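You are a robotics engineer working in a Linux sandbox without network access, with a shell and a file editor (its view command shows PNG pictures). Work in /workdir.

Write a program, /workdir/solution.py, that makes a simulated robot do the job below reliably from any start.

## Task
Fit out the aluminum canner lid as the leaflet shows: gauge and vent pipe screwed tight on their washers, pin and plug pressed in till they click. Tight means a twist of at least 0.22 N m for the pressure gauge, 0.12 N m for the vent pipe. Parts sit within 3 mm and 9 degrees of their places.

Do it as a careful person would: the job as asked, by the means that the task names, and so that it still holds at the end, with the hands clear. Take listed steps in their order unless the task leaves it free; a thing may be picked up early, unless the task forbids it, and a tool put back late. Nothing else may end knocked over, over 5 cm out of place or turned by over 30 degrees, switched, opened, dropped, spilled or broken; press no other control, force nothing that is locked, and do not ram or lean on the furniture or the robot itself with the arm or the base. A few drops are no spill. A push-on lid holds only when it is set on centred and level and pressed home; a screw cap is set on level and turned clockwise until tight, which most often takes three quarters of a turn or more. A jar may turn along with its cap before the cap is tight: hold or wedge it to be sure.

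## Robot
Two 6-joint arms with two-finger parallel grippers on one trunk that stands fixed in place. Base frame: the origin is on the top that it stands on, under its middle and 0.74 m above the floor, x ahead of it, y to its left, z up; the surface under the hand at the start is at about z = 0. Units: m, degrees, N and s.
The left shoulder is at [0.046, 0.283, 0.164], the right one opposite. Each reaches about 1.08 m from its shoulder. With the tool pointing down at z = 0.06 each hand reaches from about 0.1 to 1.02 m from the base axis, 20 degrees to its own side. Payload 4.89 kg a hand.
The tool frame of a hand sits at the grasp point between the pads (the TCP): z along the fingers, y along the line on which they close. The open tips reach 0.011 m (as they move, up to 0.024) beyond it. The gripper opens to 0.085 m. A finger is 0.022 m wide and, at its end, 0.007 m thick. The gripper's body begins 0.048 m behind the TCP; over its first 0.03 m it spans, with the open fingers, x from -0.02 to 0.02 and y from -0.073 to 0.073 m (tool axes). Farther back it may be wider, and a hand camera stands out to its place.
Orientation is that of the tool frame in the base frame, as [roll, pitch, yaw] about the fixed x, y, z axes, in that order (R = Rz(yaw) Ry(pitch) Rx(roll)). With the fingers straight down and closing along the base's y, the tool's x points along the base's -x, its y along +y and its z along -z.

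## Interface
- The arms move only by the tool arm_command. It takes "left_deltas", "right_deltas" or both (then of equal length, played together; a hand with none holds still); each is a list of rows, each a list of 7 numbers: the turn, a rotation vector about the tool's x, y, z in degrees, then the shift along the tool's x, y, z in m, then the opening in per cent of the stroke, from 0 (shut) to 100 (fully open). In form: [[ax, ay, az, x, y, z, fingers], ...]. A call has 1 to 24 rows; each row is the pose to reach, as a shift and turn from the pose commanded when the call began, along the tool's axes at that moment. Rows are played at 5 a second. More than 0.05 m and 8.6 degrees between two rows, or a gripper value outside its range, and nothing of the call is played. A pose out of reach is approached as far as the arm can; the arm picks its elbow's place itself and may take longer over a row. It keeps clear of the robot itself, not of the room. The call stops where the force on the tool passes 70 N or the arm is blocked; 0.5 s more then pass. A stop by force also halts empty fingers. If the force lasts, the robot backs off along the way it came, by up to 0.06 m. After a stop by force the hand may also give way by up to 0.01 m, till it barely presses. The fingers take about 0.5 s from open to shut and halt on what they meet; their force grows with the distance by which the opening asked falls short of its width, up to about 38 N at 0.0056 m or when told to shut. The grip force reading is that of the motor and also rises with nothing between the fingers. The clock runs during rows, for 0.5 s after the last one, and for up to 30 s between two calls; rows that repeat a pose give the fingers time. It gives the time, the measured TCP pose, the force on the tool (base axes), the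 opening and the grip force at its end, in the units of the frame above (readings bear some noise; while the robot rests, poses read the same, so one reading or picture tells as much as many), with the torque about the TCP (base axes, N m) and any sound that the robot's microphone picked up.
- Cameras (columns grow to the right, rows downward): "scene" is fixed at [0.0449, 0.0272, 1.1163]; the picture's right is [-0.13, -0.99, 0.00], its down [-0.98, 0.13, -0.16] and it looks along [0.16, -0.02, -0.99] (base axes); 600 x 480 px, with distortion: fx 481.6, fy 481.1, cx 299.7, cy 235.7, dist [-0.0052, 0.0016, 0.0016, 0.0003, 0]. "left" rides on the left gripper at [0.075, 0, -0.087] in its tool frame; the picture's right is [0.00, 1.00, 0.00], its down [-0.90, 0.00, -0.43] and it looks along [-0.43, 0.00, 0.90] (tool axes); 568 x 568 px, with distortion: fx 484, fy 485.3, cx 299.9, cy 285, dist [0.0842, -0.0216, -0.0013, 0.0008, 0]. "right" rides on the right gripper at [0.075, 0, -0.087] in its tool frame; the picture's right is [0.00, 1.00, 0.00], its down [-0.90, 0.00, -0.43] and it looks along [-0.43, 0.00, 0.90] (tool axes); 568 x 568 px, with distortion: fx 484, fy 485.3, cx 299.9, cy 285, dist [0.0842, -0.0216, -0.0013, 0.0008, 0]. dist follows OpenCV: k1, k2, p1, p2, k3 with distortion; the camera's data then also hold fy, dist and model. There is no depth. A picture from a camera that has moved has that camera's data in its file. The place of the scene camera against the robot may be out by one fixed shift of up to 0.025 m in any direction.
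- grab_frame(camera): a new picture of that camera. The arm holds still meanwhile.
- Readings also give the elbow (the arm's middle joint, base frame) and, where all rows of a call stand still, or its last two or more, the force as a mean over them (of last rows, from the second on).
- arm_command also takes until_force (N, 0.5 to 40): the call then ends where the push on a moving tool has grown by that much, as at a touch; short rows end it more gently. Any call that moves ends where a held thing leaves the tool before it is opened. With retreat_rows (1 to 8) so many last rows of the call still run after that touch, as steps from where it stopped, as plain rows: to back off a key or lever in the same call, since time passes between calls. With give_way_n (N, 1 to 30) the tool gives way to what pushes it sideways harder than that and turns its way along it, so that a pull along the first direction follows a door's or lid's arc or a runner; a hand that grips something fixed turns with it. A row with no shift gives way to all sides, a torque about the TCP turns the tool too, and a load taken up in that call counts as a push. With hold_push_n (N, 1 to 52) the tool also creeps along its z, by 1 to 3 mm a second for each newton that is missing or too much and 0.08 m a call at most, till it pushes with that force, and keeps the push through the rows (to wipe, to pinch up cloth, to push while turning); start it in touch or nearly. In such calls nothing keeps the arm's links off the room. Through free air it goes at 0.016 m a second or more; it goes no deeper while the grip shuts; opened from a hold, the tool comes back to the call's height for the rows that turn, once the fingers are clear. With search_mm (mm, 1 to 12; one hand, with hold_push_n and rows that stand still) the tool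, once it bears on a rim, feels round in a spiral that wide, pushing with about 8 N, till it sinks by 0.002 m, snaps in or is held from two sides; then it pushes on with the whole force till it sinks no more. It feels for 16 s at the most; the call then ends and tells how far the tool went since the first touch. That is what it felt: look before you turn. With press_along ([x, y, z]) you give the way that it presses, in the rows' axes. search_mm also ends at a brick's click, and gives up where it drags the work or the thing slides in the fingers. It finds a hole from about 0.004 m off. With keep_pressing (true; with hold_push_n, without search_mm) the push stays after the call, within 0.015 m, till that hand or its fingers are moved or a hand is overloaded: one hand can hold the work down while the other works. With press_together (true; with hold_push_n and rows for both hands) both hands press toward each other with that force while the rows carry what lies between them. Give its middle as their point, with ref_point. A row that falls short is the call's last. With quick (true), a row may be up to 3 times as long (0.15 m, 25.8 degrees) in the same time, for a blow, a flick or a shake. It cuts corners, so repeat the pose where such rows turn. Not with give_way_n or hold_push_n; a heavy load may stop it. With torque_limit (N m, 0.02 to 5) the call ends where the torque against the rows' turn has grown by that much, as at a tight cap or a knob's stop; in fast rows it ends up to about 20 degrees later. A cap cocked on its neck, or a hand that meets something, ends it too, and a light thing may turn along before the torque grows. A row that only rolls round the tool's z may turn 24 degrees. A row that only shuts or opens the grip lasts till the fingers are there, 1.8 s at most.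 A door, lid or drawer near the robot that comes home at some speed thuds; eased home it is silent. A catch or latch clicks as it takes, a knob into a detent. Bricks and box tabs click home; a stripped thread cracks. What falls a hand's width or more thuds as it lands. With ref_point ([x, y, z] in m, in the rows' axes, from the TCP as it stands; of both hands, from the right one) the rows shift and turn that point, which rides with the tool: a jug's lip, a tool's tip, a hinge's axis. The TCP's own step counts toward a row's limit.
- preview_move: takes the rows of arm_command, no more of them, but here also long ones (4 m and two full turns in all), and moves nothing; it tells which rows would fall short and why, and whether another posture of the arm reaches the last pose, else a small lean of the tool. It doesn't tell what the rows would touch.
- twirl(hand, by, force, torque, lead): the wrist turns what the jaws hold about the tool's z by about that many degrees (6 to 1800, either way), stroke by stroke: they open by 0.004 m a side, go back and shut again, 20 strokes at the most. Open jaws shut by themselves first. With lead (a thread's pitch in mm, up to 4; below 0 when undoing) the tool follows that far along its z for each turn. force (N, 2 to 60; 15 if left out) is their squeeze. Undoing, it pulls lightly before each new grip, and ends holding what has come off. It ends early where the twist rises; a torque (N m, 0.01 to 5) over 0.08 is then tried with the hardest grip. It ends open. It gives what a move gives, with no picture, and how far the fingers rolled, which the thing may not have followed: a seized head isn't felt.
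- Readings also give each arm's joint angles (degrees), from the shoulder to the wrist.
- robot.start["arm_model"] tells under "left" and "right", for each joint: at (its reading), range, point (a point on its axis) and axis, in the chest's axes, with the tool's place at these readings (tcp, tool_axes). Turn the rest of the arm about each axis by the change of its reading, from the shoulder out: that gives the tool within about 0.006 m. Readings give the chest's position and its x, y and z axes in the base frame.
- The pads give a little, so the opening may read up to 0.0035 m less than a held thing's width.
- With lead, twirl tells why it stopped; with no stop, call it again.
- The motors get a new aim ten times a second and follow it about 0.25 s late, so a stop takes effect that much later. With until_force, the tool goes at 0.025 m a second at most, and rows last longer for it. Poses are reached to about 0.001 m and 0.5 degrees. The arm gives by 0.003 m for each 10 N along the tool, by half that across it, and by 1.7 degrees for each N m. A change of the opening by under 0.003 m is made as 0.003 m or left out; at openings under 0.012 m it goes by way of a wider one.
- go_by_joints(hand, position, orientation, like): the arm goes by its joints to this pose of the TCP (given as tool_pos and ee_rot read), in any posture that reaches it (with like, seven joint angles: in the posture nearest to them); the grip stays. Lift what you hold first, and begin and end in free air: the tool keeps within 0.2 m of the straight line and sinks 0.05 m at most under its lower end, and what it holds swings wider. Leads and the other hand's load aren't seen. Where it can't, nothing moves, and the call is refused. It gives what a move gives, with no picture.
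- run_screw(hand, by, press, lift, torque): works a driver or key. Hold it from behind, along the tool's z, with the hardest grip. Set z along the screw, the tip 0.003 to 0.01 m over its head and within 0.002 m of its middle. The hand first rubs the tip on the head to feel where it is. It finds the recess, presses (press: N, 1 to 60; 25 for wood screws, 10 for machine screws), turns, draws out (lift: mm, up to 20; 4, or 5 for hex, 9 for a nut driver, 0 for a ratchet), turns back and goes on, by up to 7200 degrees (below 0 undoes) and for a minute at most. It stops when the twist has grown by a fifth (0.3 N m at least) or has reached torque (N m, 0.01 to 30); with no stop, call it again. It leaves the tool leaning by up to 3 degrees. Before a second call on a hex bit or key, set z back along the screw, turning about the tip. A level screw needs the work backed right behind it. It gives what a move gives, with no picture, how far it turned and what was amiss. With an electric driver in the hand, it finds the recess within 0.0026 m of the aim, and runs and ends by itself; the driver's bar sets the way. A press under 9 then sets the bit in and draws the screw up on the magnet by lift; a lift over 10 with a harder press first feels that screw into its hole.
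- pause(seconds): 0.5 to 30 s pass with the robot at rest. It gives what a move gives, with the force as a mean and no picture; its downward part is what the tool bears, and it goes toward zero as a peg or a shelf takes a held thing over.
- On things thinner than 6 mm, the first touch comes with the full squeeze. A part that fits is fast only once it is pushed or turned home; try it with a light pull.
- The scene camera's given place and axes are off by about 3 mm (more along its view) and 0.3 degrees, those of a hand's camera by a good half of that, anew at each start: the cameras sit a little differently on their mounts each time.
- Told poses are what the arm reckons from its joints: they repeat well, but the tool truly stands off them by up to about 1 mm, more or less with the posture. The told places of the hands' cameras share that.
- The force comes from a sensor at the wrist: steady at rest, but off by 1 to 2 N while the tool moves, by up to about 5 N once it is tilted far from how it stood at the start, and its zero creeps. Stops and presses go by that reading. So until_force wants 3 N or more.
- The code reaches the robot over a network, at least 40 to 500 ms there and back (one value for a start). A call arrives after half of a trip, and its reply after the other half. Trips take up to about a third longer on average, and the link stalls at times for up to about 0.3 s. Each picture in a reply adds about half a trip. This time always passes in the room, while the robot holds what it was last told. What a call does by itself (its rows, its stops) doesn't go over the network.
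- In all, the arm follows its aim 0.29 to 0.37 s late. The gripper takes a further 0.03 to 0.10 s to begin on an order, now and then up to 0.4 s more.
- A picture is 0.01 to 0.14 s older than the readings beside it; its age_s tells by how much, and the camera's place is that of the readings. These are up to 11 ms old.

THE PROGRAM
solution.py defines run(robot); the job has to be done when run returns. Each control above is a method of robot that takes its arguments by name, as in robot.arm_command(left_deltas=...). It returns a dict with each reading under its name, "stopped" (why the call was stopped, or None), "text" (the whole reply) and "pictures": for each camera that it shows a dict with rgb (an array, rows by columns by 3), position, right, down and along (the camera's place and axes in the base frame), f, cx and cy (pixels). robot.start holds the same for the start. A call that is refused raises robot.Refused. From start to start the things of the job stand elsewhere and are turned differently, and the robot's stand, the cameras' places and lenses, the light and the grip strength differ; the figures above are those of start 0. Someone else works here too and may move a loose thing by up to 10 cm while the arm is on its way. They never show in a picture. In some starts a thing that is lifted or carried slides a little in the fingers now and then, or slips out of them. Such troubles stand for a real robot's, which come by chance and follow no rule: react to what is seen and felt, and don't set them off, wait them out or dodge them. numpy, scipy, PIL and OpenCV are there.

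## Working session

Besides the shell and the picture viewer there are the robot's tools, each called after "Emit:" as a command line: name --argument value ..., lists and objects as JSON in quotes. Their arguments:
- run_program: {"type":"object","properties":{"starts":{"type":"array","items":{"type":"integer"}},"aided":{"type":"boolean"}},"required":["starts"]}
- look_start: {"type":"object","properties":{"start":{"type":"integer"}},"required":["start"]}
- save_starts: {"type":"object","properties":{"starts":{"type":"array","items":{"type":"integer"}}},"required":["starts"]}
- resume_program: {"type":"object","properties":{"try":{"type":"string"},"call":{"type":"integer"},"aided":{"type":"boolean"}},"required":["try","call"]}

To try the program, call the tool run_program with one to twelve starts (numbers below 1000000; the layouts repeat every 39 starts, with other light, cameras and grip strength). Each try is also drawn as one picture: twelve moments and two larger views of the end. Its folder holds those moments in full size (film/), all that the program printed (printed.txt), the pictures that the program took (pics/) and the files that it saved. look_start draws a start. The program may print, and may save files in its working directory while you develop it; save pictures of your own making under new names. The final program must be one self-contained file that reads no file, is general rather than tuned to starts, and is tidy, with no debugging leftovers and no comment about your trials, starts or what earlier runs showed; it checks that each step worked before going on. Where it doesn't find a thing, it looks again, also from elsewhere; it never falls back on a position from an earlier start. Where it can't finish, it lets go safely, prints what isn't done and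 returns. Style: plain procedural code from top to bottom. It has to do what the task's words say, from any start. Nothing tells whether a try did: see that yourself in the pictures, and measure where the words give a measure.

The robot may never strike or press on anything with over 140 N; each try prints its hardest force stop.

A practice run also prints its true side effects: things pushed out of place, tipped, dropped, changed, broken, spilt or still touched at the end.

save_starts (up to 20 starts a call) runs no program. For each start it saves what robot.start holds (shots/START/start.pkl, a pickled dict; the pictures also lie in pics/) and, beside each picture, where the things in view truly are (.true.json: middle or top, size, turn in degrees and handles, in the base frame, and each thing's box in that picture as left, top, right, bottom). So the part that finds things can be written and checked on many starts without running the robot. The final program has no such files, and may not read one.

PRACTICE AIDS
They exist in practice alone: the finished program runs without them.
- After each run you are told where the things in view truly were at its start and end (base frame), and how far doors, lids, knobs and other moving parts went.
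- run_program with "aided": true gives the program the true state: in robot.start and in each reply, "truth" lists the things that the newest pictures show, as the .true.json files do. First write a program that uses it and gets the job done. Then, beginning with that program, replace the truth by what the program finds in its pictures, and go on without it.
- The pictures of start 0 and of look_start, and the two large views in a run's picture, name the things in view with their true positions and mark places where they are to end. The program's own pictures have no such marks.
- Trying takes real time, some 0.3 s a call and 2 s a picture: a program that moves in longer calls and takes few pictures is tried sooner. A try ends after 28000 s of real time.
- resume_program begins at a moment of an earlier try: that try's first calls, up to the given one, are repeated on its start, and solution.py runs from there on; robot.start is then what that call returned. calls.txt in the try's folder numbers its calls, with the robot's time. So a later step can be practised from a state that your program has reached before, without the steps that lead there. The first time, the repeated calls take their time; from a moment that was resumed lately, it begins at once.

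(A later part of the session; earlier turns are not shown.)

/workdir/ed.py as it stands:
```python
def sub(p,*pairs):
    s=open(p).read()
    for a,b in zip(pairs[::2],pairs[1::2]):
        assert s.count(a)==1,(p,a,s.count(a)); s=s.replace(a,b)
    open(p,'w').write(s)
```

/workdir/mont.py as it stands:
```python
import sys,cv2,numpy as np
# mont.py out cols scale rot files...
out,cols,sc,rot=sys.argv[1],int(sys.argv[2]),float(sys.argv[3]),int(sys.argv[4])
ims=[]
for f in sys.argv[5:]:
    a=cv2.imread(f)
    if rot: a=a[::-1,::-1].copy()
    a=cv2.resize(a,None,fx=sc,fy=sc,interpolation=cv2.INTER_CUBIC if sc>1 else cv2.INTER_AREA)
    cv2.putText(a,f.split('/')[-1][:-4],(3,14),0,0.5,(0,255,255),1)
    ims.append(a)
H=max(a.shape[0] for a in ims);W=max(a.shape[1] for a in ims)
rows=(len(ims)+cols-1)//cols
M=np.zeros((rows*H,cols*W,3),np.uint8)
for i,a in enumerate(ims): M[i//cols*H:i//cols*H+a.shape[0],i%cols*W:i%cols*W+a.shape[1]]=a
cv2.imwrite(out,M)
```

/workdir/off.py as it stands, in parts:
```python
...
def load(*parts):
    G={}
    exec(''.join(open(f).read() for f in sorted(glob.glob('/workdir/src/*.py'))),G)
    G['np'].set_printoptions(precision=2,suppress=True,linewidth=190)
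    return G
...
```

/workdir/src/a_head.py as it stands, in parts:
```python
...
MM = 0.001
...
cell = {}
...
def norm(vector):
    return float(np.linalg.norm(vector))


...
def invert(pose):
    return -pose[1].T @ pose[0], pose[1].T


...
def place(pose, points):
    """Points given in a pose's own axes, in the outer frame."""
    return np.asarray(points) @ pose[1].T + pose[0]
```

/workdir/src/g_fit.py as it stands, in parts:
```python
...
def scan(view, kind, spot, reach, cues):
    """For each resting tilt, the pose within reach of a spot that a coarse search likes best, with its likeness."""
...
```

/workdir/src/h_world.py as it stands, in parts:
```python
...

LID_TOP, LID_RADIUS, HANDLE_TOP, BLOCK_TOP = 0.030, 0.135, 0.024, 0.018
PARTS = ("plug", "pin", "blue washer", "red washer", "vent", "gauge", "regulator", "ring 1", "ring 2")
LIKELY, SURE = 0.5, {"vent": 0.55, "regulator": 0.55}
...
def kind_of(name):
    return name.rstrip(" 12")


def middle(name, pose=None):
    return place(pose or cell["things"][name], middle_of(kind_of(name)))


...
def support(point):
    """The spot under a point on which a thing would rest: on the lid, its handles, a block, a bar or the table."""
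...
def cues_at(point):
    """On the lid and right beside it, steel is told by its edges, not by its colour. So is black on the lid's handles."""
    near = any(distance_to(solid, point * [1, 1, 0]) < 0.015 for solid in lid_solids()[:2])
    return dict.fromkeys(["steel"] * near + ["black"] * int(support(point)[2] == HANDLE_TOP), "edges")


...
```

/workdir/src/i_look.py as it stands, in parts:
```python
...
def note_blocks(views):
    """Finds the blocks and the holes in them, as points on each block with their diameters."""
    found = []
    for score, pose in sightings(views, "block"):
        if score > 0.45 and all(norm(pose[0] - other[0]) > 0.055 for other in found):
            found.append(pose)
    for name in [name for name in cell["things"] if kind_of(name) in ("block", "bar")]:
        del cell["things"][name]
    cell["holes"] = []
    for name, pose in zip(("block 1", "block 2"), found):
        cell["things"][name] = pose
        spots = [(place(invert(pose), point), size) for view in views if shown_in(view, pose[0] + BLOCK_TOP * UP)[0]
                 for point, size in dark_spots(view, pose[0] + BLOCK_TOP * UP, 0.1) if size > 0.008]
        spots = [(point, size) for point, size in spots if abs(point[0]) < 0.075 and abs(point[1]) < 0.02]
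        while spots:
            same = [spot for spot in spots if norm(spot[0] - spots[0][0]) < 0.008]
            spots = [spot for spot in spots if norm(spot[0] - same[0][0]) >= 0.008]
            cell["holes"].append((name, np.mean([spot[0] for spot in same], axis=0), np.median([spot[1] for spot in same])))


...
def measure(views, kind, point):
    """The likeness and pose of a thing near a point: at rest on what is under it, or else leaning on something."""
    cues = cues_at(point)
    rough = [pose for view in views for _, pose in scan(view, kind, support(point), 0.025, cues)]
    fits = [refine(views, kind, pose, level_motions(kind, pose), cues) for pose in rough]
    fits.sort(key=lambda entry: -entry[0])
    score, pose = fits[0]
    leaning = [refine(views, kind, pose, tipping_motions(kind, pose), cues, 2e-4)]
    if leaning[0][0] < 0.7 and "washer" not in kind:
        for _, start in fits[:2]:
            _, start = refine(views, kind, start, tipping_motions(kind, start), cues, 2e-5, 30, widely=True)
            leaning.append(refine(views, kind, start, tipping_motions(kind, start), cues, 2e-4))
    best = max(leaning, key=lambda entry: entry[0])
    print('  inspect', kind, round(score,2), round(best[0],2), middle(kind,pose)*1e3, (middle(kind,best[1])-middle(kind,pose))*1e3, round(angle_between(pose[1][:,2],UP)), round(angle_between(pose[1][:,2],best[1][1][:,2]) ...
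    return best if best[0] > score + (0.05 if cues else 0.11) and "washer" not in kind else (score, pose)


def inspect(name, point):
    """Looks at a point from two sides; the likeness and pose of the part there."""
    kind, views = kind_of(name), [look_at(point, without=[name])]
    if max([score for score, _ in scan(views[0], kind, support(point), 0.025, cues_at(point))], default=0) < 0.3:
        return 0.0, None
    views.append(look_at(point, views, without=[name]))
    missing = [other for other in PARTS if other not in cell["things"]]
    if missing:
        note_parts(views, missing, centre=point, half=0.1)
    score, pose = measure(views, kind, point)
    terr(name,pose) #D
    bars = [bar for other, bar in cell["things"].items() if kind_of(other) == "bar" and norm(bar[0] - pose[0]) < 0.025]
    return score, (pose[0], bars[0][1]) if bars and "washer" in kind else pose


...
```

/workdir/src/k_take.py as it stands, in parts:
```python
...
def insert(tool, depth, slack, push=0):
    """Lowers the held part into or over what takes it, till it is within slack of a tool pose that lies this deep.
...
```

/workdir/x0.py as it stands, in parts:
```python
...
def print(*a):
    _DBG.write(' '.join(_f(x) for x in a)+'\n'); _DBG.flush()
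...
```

```bash
cd /workdir; P=runs/047_start428/pics; ls $P | grep png | grep -E '^(1[0-9][0-9]|2[0-4][0-9])_' | tr '\n' ' '; wc -c x1.py; head -c 600 x1.py; echo; cat x2.py | head -20; grep -n '#D' src/m_run.py
```

```text
106_left.png 127_left.png 129_left.png 131_left.png 145_left.png 147_left.png 150_left.png 157_left.png 203_left.png 205_left.png 208_left.png 219_left.png 221_left.png 223_left.png 226_left.png 228_left.png 230_left.png 232_left.png 234_left.png 236_left.png 239_left.png 246_right.png 248_right.png 0 x1.py

def run(robot):
    robot=setup(robot)
    for name in ('blue washer','red washer'):
        fetch(name); hand=cell['holder']; w=GRIPS[name][2]*MM
        for d in (4.5,7.5,10.5):
            grip(hand,w-d*MM); rep(hand,f'ask {w*1e3-d} gf {cell["now"][hand+"_gripper_force"]}'); trh(); tr(name)
            print([t['size'] for t in robot.last_truth if t['name']==name])
            snap(hand)
        cell['grip width']=width_of(hand)
        put_aside(); snap(hand); tr(name)
        fetch(name)
        put_aside()
38:    print({k:np.round(middle(k)*1e3).astype(int).tolist() for k in cell['things']}) #D
61:    robot=dev_start(robot) #D
63:    dev_state() #D
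67:        dev_step(name) #D
72:                dev_step(name) #D
78:            snap(cell['holder']); terr(name,cell['things'][name],'SEATED '+name) #D
82:            import traceback; isinstance(trouble,Setback) or print('Setback BUG',traceback.format_exc()) #D
85:            if setbacks[name]>=DEV_MOST: setbacks[name]=99 #D
86:    dev_step('end') #D
```

```bash
cd /workdir; P=runs/047_start428/pics; python3 mont.py /tmp/m.png 3 0.8 0 $P/203_*.png $P/205_*.png $P/208_*.png $P/219_*.png $P/221_*.png $P/223_*.png; cat src/d_move.py | grep -v '#D' | sed -n 1,174p
```

```text
# ---------------------------------------------------------------- moving

PARKED = np.array([-155.0, 0.0, 100.0, 100.0, 90.0, -60.0])
RAISED = np.array([0.0, -15.0, 95.0, 80.0, 90.0, 0.0])


class Setback(Exception):
    """A step did not go as meant; the caller looks again and retries."""


class Impasse(Setback):
    """A setback that another try would only make worse."""


def joints_of(hand):
    return np.delete(np.array(cell["now"][hand + "_joint angles"], float), 2)


def width_of(hand):
    return float(cell["now"][hand + "_grip_width"])


def force_on(hand):
    return np.array(cell["now"][hand + "_ft_force"], float)


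def pose_of(hand):
    axes = Rotation.from_euler("xyz", cell["now"][hand + "_ee_rot"], degrees=True).as_matrix()
    return np.array(cell["now"][hand + "_tool_pos"], float), axes


def call(control, **arguments):
    """Runs one of the robot's moving controls and keeps its readings."""
    try:
        cell["now"] = getattr(cell["robot"], control)(**arguments)
    except cell["robot"].Refused as refusal:
        raise Setback(f"{control} was refused: {refusal}") from None
    cell["clicked"] |= "snap" in (cell["now"].get("heard") or "")
    return cell["now"]


def play(hand, poses, **options):
    """Sends the TCP through poses, a row each; returns the last reply. Rows count from the pose last aimed at."""
    for first in range(0, len(poses), 24):
        rows, aim = [], invert(cell["aim"][hand])
        for pose in poses[first:first + 24]:
            shift, axes = compose(aim, pose)
            row = np.r_[Rotation.from_matrix(axes).as_rotvec(degrees=True), shift, cell["opening"][hand] / STROKE * 100]
            rows.append(row.tolist())
        reply = call("arm_command", **{hand + "_deltas": rows}, **options)
        short = reply["stopped"] or "out of reach" in reply["text"]
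        cell["aim"][hand] = pose_of(hand) if short else pose
        if short:
            break
    return reply


def between(start, end, shares):
    """Poses on the straight way from one pose to another."""
    swing = Rotation.from_matrix(start[1].T @ end[1]).as_rotvec()
    return [(start[0] + s * (end[0] - start[0]), start[1] @ Rotation.from_rotvec(s * swing).as_matrix()) for s in shares]


def glide(hand, pose, step=0.015, **options):
    """Moves the TCP in a straight line, by one step a row."""
    here = cell["aim"][hand]
    count = int(max(norm(pose[0] - here[0]) / step, swing_between(here, pose) / 6)) + 1
    return play(hand, between(here, pose, np.arange(1, count + 1) / count), **options)


def learn_aim(hand):
    """Corrects the pose that the robot is thought to aim at by where the tool stands in free air."""
    aim, here = cell["aim"][hand], pose_of(hand)
    far = norm(aim[0] - here[0]) > 1.5 * MM or swing_between(aim, here) > 0.7
    cell["aim"][hand] = between(aim, here, [0.95 if far else 0.6])[0]


def settle(hand, pose, step=0.015):
    """Glides to a pose in free air."""
    glide(hand, pose, step)
    learn_aim(hand)


def grip(hand, opening):
    """Asks the fingers for an opening and returns the width that they reach."""
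    cell["opening"][hand] = float(np.clip(opening, 0, STROKE))
    play(hand, [cell["aim"][hand]] * 2)
    return width_of(hand)


def route(hand, goal):
    """Joint angles to pass on a free way to the goal: as low as is safe, or else by way of other postures."""
    start, width, load = joints_of(hand), width_of(hand), load_balls(hand)
    solids, ends = known_solids(), forward(hand, [start, goal])
    clutter = box((np.array([0.4, 0, 0]), np.eye(3)), 1.4, 2.0, 2 * clutter_height())
    berth = [(pose, half + 0.04) for pose, half in leaflet_solids()]
    # Each set of solids is kept at a distance that grows, by its slope, from what the ends of the way allow.
    rules = [(things, link, clearance(hand, [start, goal], width, things, load, True, link), slope)
             for things, link, slope in ((berth, 2, 0.3), ([clutter], 3, 0.5), (solids, 2, 0.1))]

    def free(a, b):
        joints = np.linspace(a, b, int(np.abs(a - b).max() / 2) + 4)
        away = np.linalg.norm(forward(hand, joints)[0][:, None] - ends[0], axis=2)
        return all(np.all(clearance(hand, joints, width, things, load, True, link)
                          >= np.minimum(0.012, (gaps - 1.5 * MM + slope * away).min(axis=1)))
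                   for things, link, gaps, slope in rules)

    def lifted(end, height, outward):
        position = np.r_[ends[0][end, :2], max(height, ends[0][end, 2])]
        return inverse(hand, position + outward * direction(heading(position - cell["base"][hand])), ends[1][end])[0]

    if free(start, goal):
        return [goal]
    lifts = (0.09, 0), (0.12, 0), (0.16, 0), (0.16, 0.08), (0.21, 0), (0.28, 0.12), (0.28, 0), (0.36, 0)
    outs, ins = ([q for q in (lifted(end, *lift) for lift in lifts) if np.isfinite(q).all()] for end in (0, 1))
    outs = [start] + [q for q in outs if np.abs(q - start).max() > 0.5 and free(start, q)]
    ins = [goal] + [q for q in ins if np.abs(q - goal).max() > 0.5 and free(q, goal)]
    for i, j in sorted(itertools.product(range(len(outs)), range(len(ins))), key=sum)[1:]:
        if free(outs[i], ins[j]):
            return [outs[i], ins[j], goal]
    # Ways grow from both ends toward raised postures, more and more at random, till two of them can be joined.
    chance, trees = np.random.default_rng(0), ([[q] for q in outs], [[q] for q in ins])
    for attempt in range(900):
        side, spread = attempt % 2, min(attempt / 60, 1.5)
        way = trees[side][-1 if attempt < 2 else chance.integers(len(trees[side]))]
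        stop = np.r_[way[-1][0], RAISED[1:5], way[-1][5]] + chance.normal(size=6) * [25, 15, 15, 20, 15, 50] * spread
        stop = stop if attempt < 60 else way[-1] + (stop - way[-1]) * chance.uniform(size=6)
        if free(way[-1], stop):
            trees[side].append(way + [stop])
            other = min(trees[1 - side], key=lambda other: norm(other[-1] - RAISED) + norm(other[-1] - stop))
            if free(stop, other[-1]):
                return (way + [stop] + other[::-1])[::1 - 2 * side] + [goal]
    cell["blocked"][hand].append(goal)
    raise Setback(f"no free way for the {hand} arm")


def travel_to_joints(hand, goal):
    """Follows a free route in rows that start and end gently."""
    corners = [joints_of(hand)] + route(hand, goal)
    joints = np.vstack([np.linspace(a, b, 60) for a, b in zip(corners, corners[1:])])
    tcp, axes, _ = forward(hand, joints)
    swing = np.degrees(Rotation.from_matrix(axes[:-1].transpose(0, 2, 1) @ axes[1:]).magnitude())
    rows = np.max([np.linalg.norm(np.diff(tcp, axis=0), axis=1) / 0.04, swing / 7.5,
                   np.abs(np.diff(joints, axis=0)).max(axis=1) / 8], axis=0)
    if load_balls(hand) is not None:
        rows = rows * 1.4
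    rows = np.r_[0, np.cumsum(rows + 1e-9)]
    marks = np.linspace(0, rows[-1], int(rows[-1]) + 2)
    marks = np.r_[marks[1] / 2, marks[1:-1], marks[-1] - marks[1] / 2, marks[-1], marks[-1]]
    tcp, axes, _ = forward(hand, np.stack([np.interp(marks, rows, column) for column in joints.T], axis=1))
    reply = play(hand, list(zip(tcp, axes)))
    learn_aim(hand)
    if "left the tool" in (reply["stopped"] or ""):
        check_grip()
        return travel_to_joints(hand, goal)
    if reply["stopped"] or norm(pose_of(hand)[0] - tcp[-1]) > 0.012:
        cell["blocked"][hand].append(goal)
        raise Setback(f"the {hand} arm did not get there: {reply['stopped'] or 'it fell short'}")


def park(hand):
    if np.abs(joints_of(hand) - PARKED).max() > 5:
        travel_to_joints(hand, PARKED)


def travel(hand, pose):
    """Parks the other arm and brings this one to a pose."""
    park(HANDS[hand == "left"])
    goal = inverse(hand, *pose)[0]
    if not np.isfinite(goal).all():
        raise Setback(f"a pose is out of the {hand} arm's reach")
    travel_to_joints(hand, goal)
```

View /tmp/m.png

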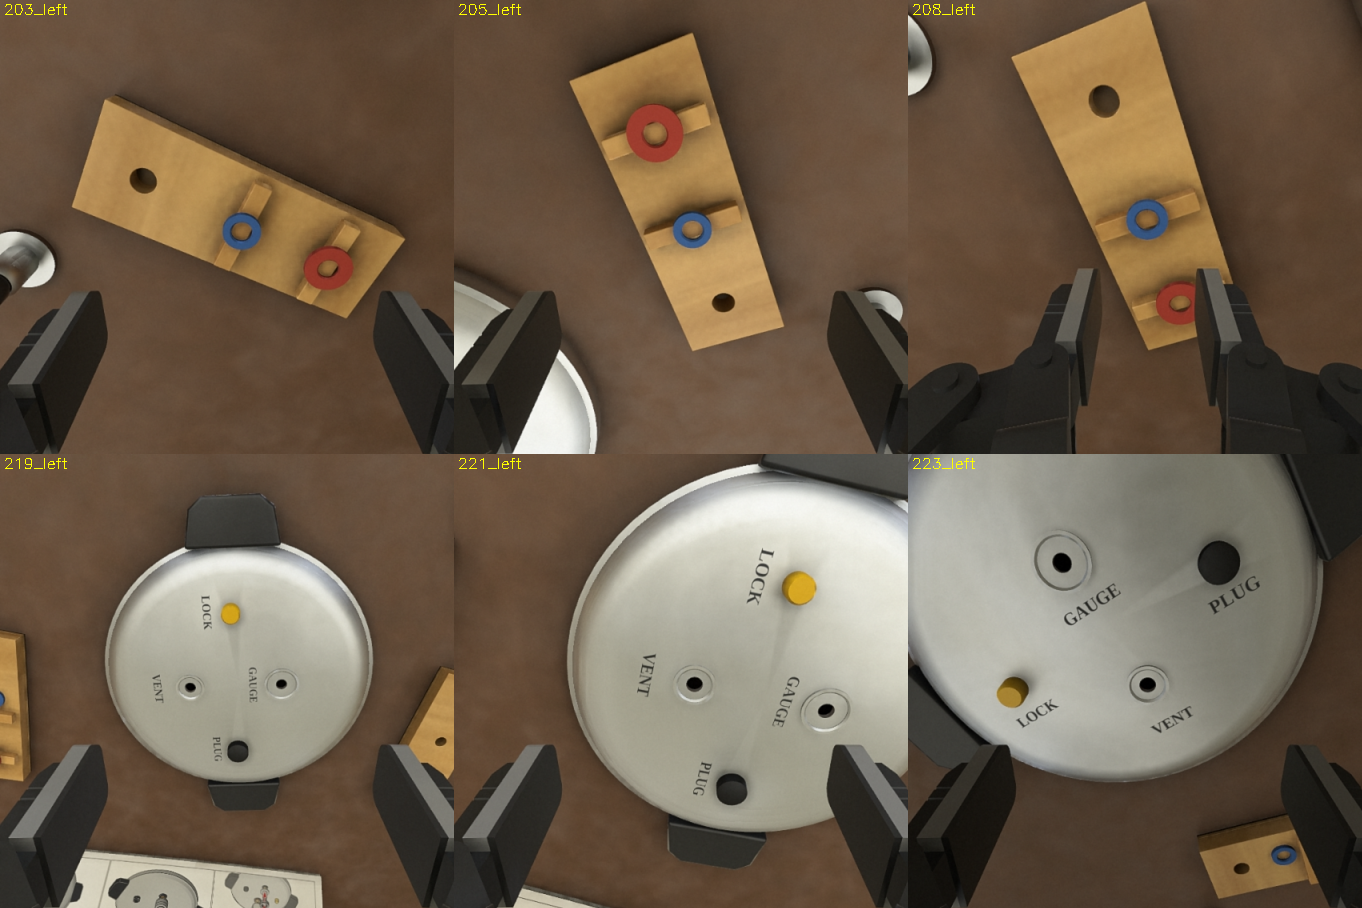

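```bash
cd /workdir; P=runs/047_start428/pics; python3 mont.py /tmp/m.png 3 0.8 0 $P/226_*.png $P/228_*.png $P/230_*.png $P/232_*.png $P/234_*.png $P/236_*.png; cat src/e_see.py | grep -v '#D'; cat off.py | head -40
```

```text
# ---------------------------------------------------------------- pictures

def snap(hand):
    """A picture from a hand's camera at rest, with what is needed to measure in it."""
    picture = cell["robot"].grab_frame(camera=hand)["pictures"][hand]
    cell["last view"] = make_view(hand, picture)
    return cell["last view"]


def make_view(hand, picture):
    matrix = np.array([[picture["f"], 0, picture["cx"]], [0, picture.get("fy", picture["f"]), picture["cy"]], [0, 0, 1]])
    dist = np.array(picture.get("dist", np.zeros(5)), float)
    rgb = cv2.undistort(np.asarray(picture["rgb"], np.float32), matrix, dist)
    return {"hand": hand, "rgb": rgb, "matrix": matrix, "tool": pose_of(hand), "width": width_of(hand)}


def camera_of(view):
    return compose(view["tool"], cell["mount"][view["hand"]])


def project(view, points, camera=None):
    """Pixels of points given in the base frame."""
    pixels = place(invert(camera or camera_of(view)), points) @ view["matrix"].T
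    return pixels[..., :2] / np.maximum(pixels[..., 2:], 1e-3)


def overhead(view, image, centre, half, pitch):
    """An image of the view as it lies on the level plane through centre: columns along x, rows along y."""
    count = int(round(half / pitch))
    steps = np.arange(-count, count + 1) * pitch
    grid = np.stack([*np.meshgrid(steps, steps), np.zeros((len(steps),) * 2)], axis=2) + centre
    return cv2.remap(image, project(view, grid).astype(np.float32), None, cv2.INTER_LINEAR)


def disc(diameter):
    return cv2.getStructuringElement(cv2.MORPH_ELLIPSE, (int(diameter) | 1,) * 2)


def dark_spots(view, centre, half, pitch=0.4 * MM):
    """Middles and diameters of the round dark holes in a lighter surface that lies level with centre."""
    grey = overhead(view, view["rgb"].max(axis=2), centre, half, pitch)
    size = int(0.017 / pitch) | 1
    around = cv2.morphologyEx(cv2.GaussianBlur(grey, (0, 0), 1), cv2.MORPH_CLOSE, np.ones((size, size)))
    darkness = 1 - grey / (around + 1)
    cores = cv2.morphologyEx(np.uint8((darkness > 0.5) & (around > 70)), cv2.MORPH_OPEN, disc(0.005 / pitch))
    count, labels, stats, _ = cv2.connectedComponentsWithStats(cores)
    spots = []
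    for label in range(1, count):
        left, top, wide, high, _ = stats[label]
        window = np.s_[max(top - 4, 0):top + high + 4, max(left - 4, 0):left + wide + 4]
        core = np.uint8(labels[window] == label)
        depth = np.median(darkness[window][core > 0])
        weight = np.clip((darkness[window] / depth - 0.3) / 0.4, 0, 1) * cv2.dilate(core, disc(5))
        moments = cv2.moments(weight)
        low, up = np.linalg.eigvalsh([[moments["mu20"], moments["mu11"]], [moments["mu11"], moments["mu02"]]])
        if low > 0.6 * up:
            middle = np.array([moments["m10"], moments["m01"]]) / moments["m00"] + [window[1].start, window[0].start]
            diameter = 2 * np.sqrt(moments["m00"] / np.pi) * pitch
            spots.append((centre + np.r_[(middle - len(grey) // 2) * pitch, 0], diameter))
    return spots
import glob,sys,pickle,data,os
def load(*parts):
    G={}
    exec(''.join(open(f).read() for f in sorted(glob.glob('/workdir/src/*.py'))),G)
    G['np'].set_printoptions(precision=2,suppress=True,linewidth=190)
    return G
def views(G,d):
    s,F=data.frames(d); cell=G['cell']; G['read_arms'](s)
    cell['mount']={h:(G['CAMERA_PLACE'].copy(),G['CAMERA_AXES'].copy()) for h in G['HANDS']}
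    V=[]
    for f in F:
        cell['now']=f['now']; v=G['make_view'](f['hand'],f['pic']); v['truth']=f['truth']; v['i']=f['i']; v['pic']=f['pic']; v['now']=f['now']; V.append(v)
    return s,V
NAMES={'pin':'lock pin','plug':'safety plug','vent':'vent pipe','gauge':'pressure gauge','regulator':'weight regulator','ring':'weight ring','red washer':'red washer','blue washer':'blue washer'}
def prepare(G,d):
    """views with tint and (right) mount calibrated"""
    s,V=views(G,d); cell=G['cell']; np=G['np']
    cell['tint']={h:G['table_tint']([v for v in V if v['hand']==h and G['camera_of'](v)[0][2]>0.35]) for h in G['HANDS']}
    T=[t for v in V for t in v['truth'] if t['name']=='aluminum lid'][-1]; lid=G['level_pose'](*T['centre'][:2],T['yaw'])
    for h in G['HANDS']:
        cell['mount'][h],l,e=G['fit_mount'](h,[v for v in V if v['hand']==h],lid)
    cell['lid']=l
    return s,V
def overlay(G,view,kind,pose,size=180,steel={}):
    np=G['np']; cv2=G['cv2']
    c=G['place'](pose,G['middle_of'](kind)); half=1.6*G['span_of'](kind); pitch=half/(size//2)
    im=G['overhead'](view,view['rgb'],c,half,pitch)[...,::-1].clip(0,255).astype(np.uint8).copy()
    s=G['window'](view,kind,c,half,pitch,steel)
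    for (m,a,b),col in zip(G['stencils'](s,kind,pose,len(im)),[(0,255,0),(255,0,255)]):
        a=np.uint8(a>0) if a.ndim==2 else np.uint8(np.abs(a).sum(2)>np.abs(a).max()/4)
        im[(a>0)&(cv2.erode(a,np.ones((3,3)))==0)&((np.indices(a.shape).sum(0)//3)%2==0)]=col
    return im
def state(G,run,n,upto=None):
    import logs
    d=glob.glob('/workdir/runs/'+run)[0]; L=logs.load(d); cell=G['cell']
    cell.update(pickle.load(open(f'{d}/state_{n}.pkl','rb'))); cell['now']=[r for k,_,r in L[:(upto or n)+1] if k!='grab_frame'][-1]
    i=max(i for i in range((upto or n)+1) if L[i][0]=='grab_frame'); h=L[i][1]['camera']; now=cell['now']
    cell['now']=[r for k,_,r in L[:i] if k!='grab_frame'][-1]; cell['last view']=G['make_view'](h,L[i][2]['pictures'][h]); cell['now']=now
    return L
def truth(L,name,upto=None):
```

View /tmp/m.png

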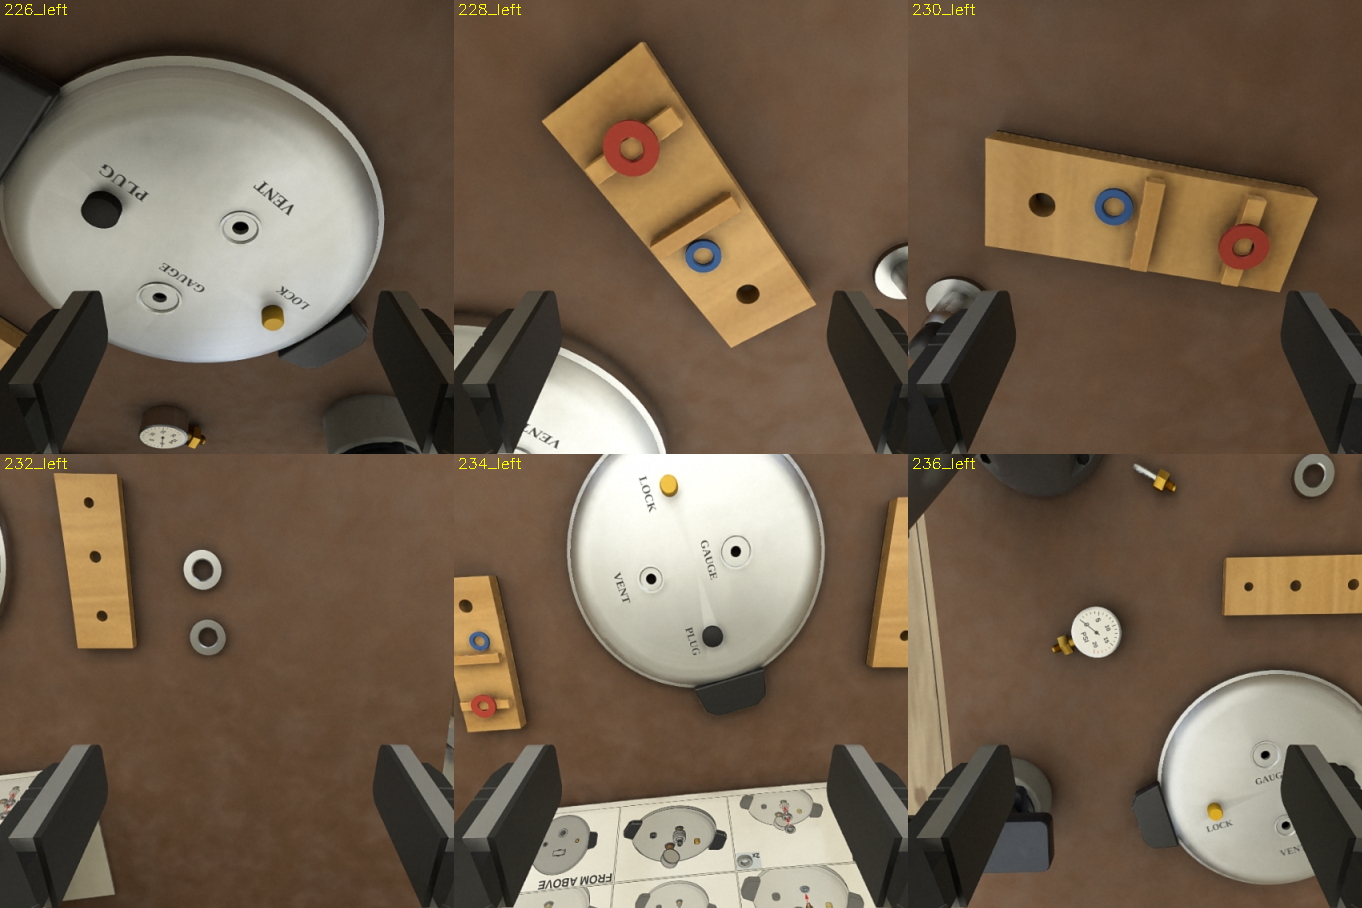

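```bash
cd /workdir; cat > t70.py <<'E'
import glob,json,numpy as np
rows=set()
for d in sorted(glob.glob('shots/*')):
    T={}
    for f in glob.glob(d+'/pics/*.true.json')+glob.glob(d+'/*.true.json'):
        j=json.load(open(f)); j=j if isinstance(j,list) else j.get('things',j)
        for t in j: T[t['name']]=t
    b=[t for n,t in T.items() if 'block' in n or 'rack' in n or 'stand' in n]
    for w in ('blue washer','red washer'):
        if w in T and b:
            p=np.array(T[w]['centre']); B=min(b,key=lambda t:np.linalg.norm(np.array(t['centre'])-p)); a=np.radians(B['yaw']); v=p-np.array(B['centre'])
            rows.add((w,B['name'],round((v[0]*np.cos(a)+v[1]*np.sin(a))*500)*2,round((-v[0]*np.sin(a)+v[1]*np.cos(a))*500)*2,round(p[2]*1e3)))
for r in sorted(rows): print(r)
E
python3 t70.py | head -30; grep -n 'bar' src/*.py | cut -c1-150; cat ed.py; cat x3.py | head -40
```

```text
('blue washer', 'fitting block', 462, 28, 28)
('blue washer', 'fitting block', 484, -80, 28)
('blue washer', 'fitting block', 490, -96, 28)
('blue washer', 'fitting block', 496, -6, 28)
('blue washer', 'fitting block', 498, -116, 28)
('blue washer', 'fitting block', 512, -104, 28)
('blue washer', 'fitting block', 512, 28, 28)
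('blue washer', 'fitting block', 520, -52, 28)
('blue washer', 'fitting block', 524, -44, 28)
('blue washer', 'fitting block', 526, -78, 28)
('blue washer', 'fitting block', 536, -40, 28)
('blue washer', 'fitting block', 536, 80, 28)
('blue washer', 'fitting block', 544, -14, 28)
('blue washer', 'fitting block', 544, 22, 28)
('blue washer', 'washer block', 0, 0, 28)
('red washer', 'fitting block', 462, 80, 28)
('red washer', 'fitting block', 472, -28, 28)
('red washer', 'fitting block', 476, -46, 28)
('red washer', 'fitting block', 494, -64, 28)
('red washer', 'fitting block', 500, 46, 28)
('red washer', 'fitting block', 512, -52, 28)
('red washer', 'fitting block', 512, 6, 28)
('red washer', 'fitting block', 514, 80, 28)
('red washer', 'fitting block', 516, -26, 28)
('red washer', 'fitting block', 520, 0, 28)
('red washer', 'fitting block', 536, 36, 28)
('red washer', 'fitting block', 540, 74, 28)
('red washer', 'fitting block', 544, 6, 28)
('red washer', 'fitting block', 556, 128, 28)
('red washer', 'washer block', 0, 52, 28)
src/g_fit.py:45:    "bar": [cuboid("wood", (-5, 5), (-26, 26), (0, 8))],
src/g_fit.py:172:    A material shows inside its outline and not in a margin round it. The colour of bare steel counts only where
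src/h_world.py:91:    """The spot under a point on which a thing would rest: on the lid, its handles, a block, a bar or the table."""
src/h_world.py:93:                                   if kind_of(name) in ("block", "bar")]
src/h_world.py:162:            if "washer" in kind and spot[2] == BLOCK_TOP and "bar 1" not in cell["things"]:
src/i_look.py:110:    for name in [name for name in cell["things"] if kind_of(name) in ("block", "bar")]:
src/i_look.py:124:def note_bars():
src/i_look.py:125:    """A washer that lies above a block has a bar under it, across the block."""
src/i_look.py:132:                    cell["things"]["bar " + number] = place(block, [along, 0, BLOCK_TOP]), block[1]
src/i_look.py:139:    note_bars()
src/i_look.py:197:    bars = [bar for other, bar in cell["things"].items() if kind_of(other) == "bar" and norm(bar[0] - pose[0]) < 0.025]
src/i_look.py:198:    return score, (pose[0], bars[0][1]) if bars and "washer" in kind else pose
def sub(p,*pairs):
    s=open(p).read()
    for a,b in zip(pairs[::2],pairs[1::2]):
        assert s.count(a)==1,(p,a,s.count(a)); s=s.replace(a,b)
    open(p,'w').write(s)
def run(robot):
    robot=dev_start(robot); begin(robot); get_ready(); dev_step('ready')
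    rng=np.random.default_rng(int(abs(cell['lid'][0][0])*1e6))
    for name in ('gauge','ring 1','ring 2','regulator'):
        try:
            free_hands(); fetch(name); hand=cell['holder']
            for _ in range(30):
                spot=cell['lid'][0]+direction(rng.uniform(0,360))*rng.uniform(0.03,0.11)+UP*rng.uniform(0.07,0.13)
                ease,goal=best_setting(name,hand,invert(cell['in hand']),0.085,[(spot,turn('z',y)@turn('x',rng.uniform(-20,20))) for y in YAWS])
                if ease>0: break
            travel(hand,compose(goal,invert(cell['in hand']))); grip(hand,0.085); cell['held']=None
            call('pause',seconds=2); snap(hand); print('DROP',name,goal[0]*1e3,cell['lid'][0]*1e3)
            t=near_truth(name,goal[0]); print('  ->',t)
            cell['things'].pop(name)
            if t:
                c=np.array(t['centre']); cell['things'][name]=resting(kind_of(name),support(c),t['yaw'],90*(name=='gauge'))
                v=look_at(c,without=[name]); look_at(c,[v],without=[name]); print('  ->',near_truth(name,c))
        except Setback as e: print('Setback',name,e)
    dev_step('survey'); survey_views(SURVEYS[0]); dev_step('end')
```

```bash
cd /workdir; cp -r src old/src_045; grep -n '#D' src/i_look.py src/k_take.py | cut -c1-170; cat > /tmp/e.py <<'E'
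import sys; sys.path.insert(0,'/workdir')
from ed import sub
sub('src/h_world.py',
'LID_TOP, LID_RADIUS, HANDLE_TOP, BLOCK_TOP = 0.030, 0.135, 0.024, 0.018\n','LID_TOP, LID_RADIUS, HANDLE_TOP, BLOCK_TOP, BAR_TOP = 0.030, 0.135, 0.024, 0.018, 0.026\nBARS = {"blue washer": "bar 1", "red washer": "bar 2"}\n',
'''            if "washer" in kind and spot[2] == BLOCK_TOP and "bar 1" not in cell["things"]:
                spot[2] += 0.008
''','''            if kind in BARS and spot[2] == BLOCK_TOP and BARS[kind] not in cell["things"]:
                spot[2] = BAR_TOP
''')
sub('src/i_look.py',
'''    """Finds the blocks and the holes in them, as points on each block with their diameters."""
''','''    """Finds the blocks and the holes in them, as points on each block with their diameters. A moved block's bars are forgotten."""
''',
'''    for name in [name for name in cell["things"] if kind_of(name) in ("block", "bar")]:
        del cell["things"][name]
''','''    before = [cell["things"].pop(name) for name in ("block 1", "block 2") if name in cell["things"]]
    unmoved = [pose[0] for pose in before if any(norm(pose[0] - other[0]) < 0.008 for other in found)]
    for bar in set(BARS.values()) & set(cell["things"]):
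        if all(norm(middle(bar) - centre) > 0.07 for centre in unmoved):
            del cell["things"][bar]
''',
'''    """A washer that lies above a block has a bar under it, across the block."""
    for number, washer in (("1", "blue washer"), ("2", "red washer")):
        pose = cell["things"].get(washer)
        for name, block in list(cell["things"].items()):
            if pose and kind_of(name) == "block" and washer not in cell["fitted"]:
                along, across, _ = place(invert(block), pose[0])
                if abs(along) < 0.085 and abs(across) < 0.03:
                    cell["things"]["bar " + number] = place(block, [along, 0, BLOCK_TOP]), block[1]
''','''    """A washer that lies well above a block has a bar under it, across the block; one that lies lower has none."""
    things = cell["things"]
    for (washer, bar), block in itertools.product(BARS.items(), ("block 1", "block 2")):
        if washer in things and block in things:
            along, across, height = place(invert(things[block]), things[washer][0])
            if abs(along) < 0.085 and abs(across) < 0.03 and height > BAR_TOP - MM:
                things[bar] = place(things[block], [along, 0, BLOCK_TOP]), things[block][1]
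            elif bar in things and norm(middle(bar) - middle(washer)) < 0.005:
                del things[bar]
''',
'''    cues = cues_at(point)
    rough = [pose for view in views for _, pose in scan(view, kind, support(point), 0.025, cues)]
''','''    cues, spots = cues_at(point), [support(point)]
    if kind in BARS and spots[0][2] in (BLOCK_TOP, BAR_TOP):
        spots = [np.r_[point[:2], top] for top in (BLOCK_TOP, BAR_TOP)]
    rough = [pose for view in views for spot in spots for _, pose in scan(view, kind, spot, 0.025, cues)]
''',
'''    if leaning[0][0] < 0.7 and "washer" not in kind:
''','''    if leaning[0][0] < 0.7:
''',
'''(0.05 if cues else 0.11) and "washer" not in kind else''','''(0.05 if cues else 0.11) else''',
'''    score, pose = measure(views, kind, point)
''','''    score, pose = measure(views, kind, point)
''')
E
python3 /tmp/e.py; sed -n '/^def inspect/,$p' src/i_look.py
```

```text
src/i_look.py:158:    print('  face',side,round(strokes[np.hypot(x, z) < 19].mean(),3),round((camera_of(view)[0] - centre) @ pose[1][:, 1]/0.2,2)); cv2.imwrite(f"face{cel
src/i_look.py:182:    print('  inspect', kind, round(score,2), round(best[0],2), middle(kind,pose)*1e3, (middle(kind,best[1])-middle(kind,pose))*1e3, round(angle_between(
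src/i_look.py:196:    terr(name,pose) #D
src/i_look.py:213:        print('  survey for',name) #D
src/k_take.py:33:        print('     touch',round((goal[0]-touch[0])@way*1e3,1),'push',push,'moved',round((pose_of(hand)[0]-touch[0])@way*1e3,1)) #D
src/k_take.py:47:    print('  pick', name, hand, round(score,2), (middle(name, seen) - middle(name))*1e3, 'lean', round(angle_between(compose(pose, hold)[1][:,2],-UP)), '
src/k_take.py:58:    rep(hand,f'  at {(pose_of(hand)[0]-tool[0])*1e3}') #D
src/k_take.py:68:    rep(hand, '  gripped') #D
src/k_take.py:76:    trh('gripped') #D
src/k_take.py:80:    trh('lifted') #D
src/k_take.py:100:        rep(hand,'    press') #D
src/k_take.py:137:        rep(hand,f'  insert {a} {b} short {(pose_of(hand)[0][2] - tool[0][2])*1e3:.1f}'); trh() #D
src/k_take.py:166:            print('  peek', (trial['tool'][0]-tool[0])*1e3, round(swing_between(trial['tool'],tool)), 'steep', round(angle_between(camera_of(trial)[0]-t
src/k_take.py:170:            trh('peek') #D
src/k_take.py:189:    print('  roll',round(score,2),Rotation.from_matrix(pose[1].T @ seen[1]).as_rotvec(degrees=True)) #D
src/k_take.py:201:    print('  hole',(hole-goal[0])*1e3) #D
src/k_take.py:254:    rep(hand,'  dragged'); terr(name,cell['things'][name]) #D
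def inspect(name, point):
    """Looks at a point from two sides; the likeness and pose of the part there."""
    kind, views = kind_of(name), [look_at(point, without=[name])]
    if max([score for score, _ in scan(views[0], kind, support(point), 0.025, cues_at(point))], default=0) < 0.3:
        return 0.0, None
    views.append(look_at(point, views, without=[name]))
    missing = [other for other in PARTS if other not in cell["things"]]
    if missing:
        note_parts(views, missing, centre=point, half=0.1)
    score, pose = measure(views, kind, point)
    terr(name,pose) #D
    bars = [bar for other, bar in cell["things"].items() if kind_of(other) == "bar" and norm(bar[0] - pose[0]) < 0.025]
    return score, (pose[0], bars[0][1]) if bars and "washer" in kind else pose


def locate(name):
    """Finds a loose part exactly: where it was last seen, or else after looking all round again."""
    for attempt in range(5):
        if name in cell["things"]:
            point = middle(name)
            score, pose = inspect(name, point)
            if score > max(LIKELY, SURE.get(kind_of(name), 0.68) - 0.05 * attempt) and not taken(kind_of(name), pose, name):
                cell["things"][name] = pose
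                return
            del cell["things"][name]
            if attempt and score < LIKELY:
                cell["false"].append((kind_of(name), point))
        print('  survey for',name) #D
        look_round(thorough=attempt > 0)
    cell["false"] = []
    raise Setback(f"the {name} is not to be found")
```

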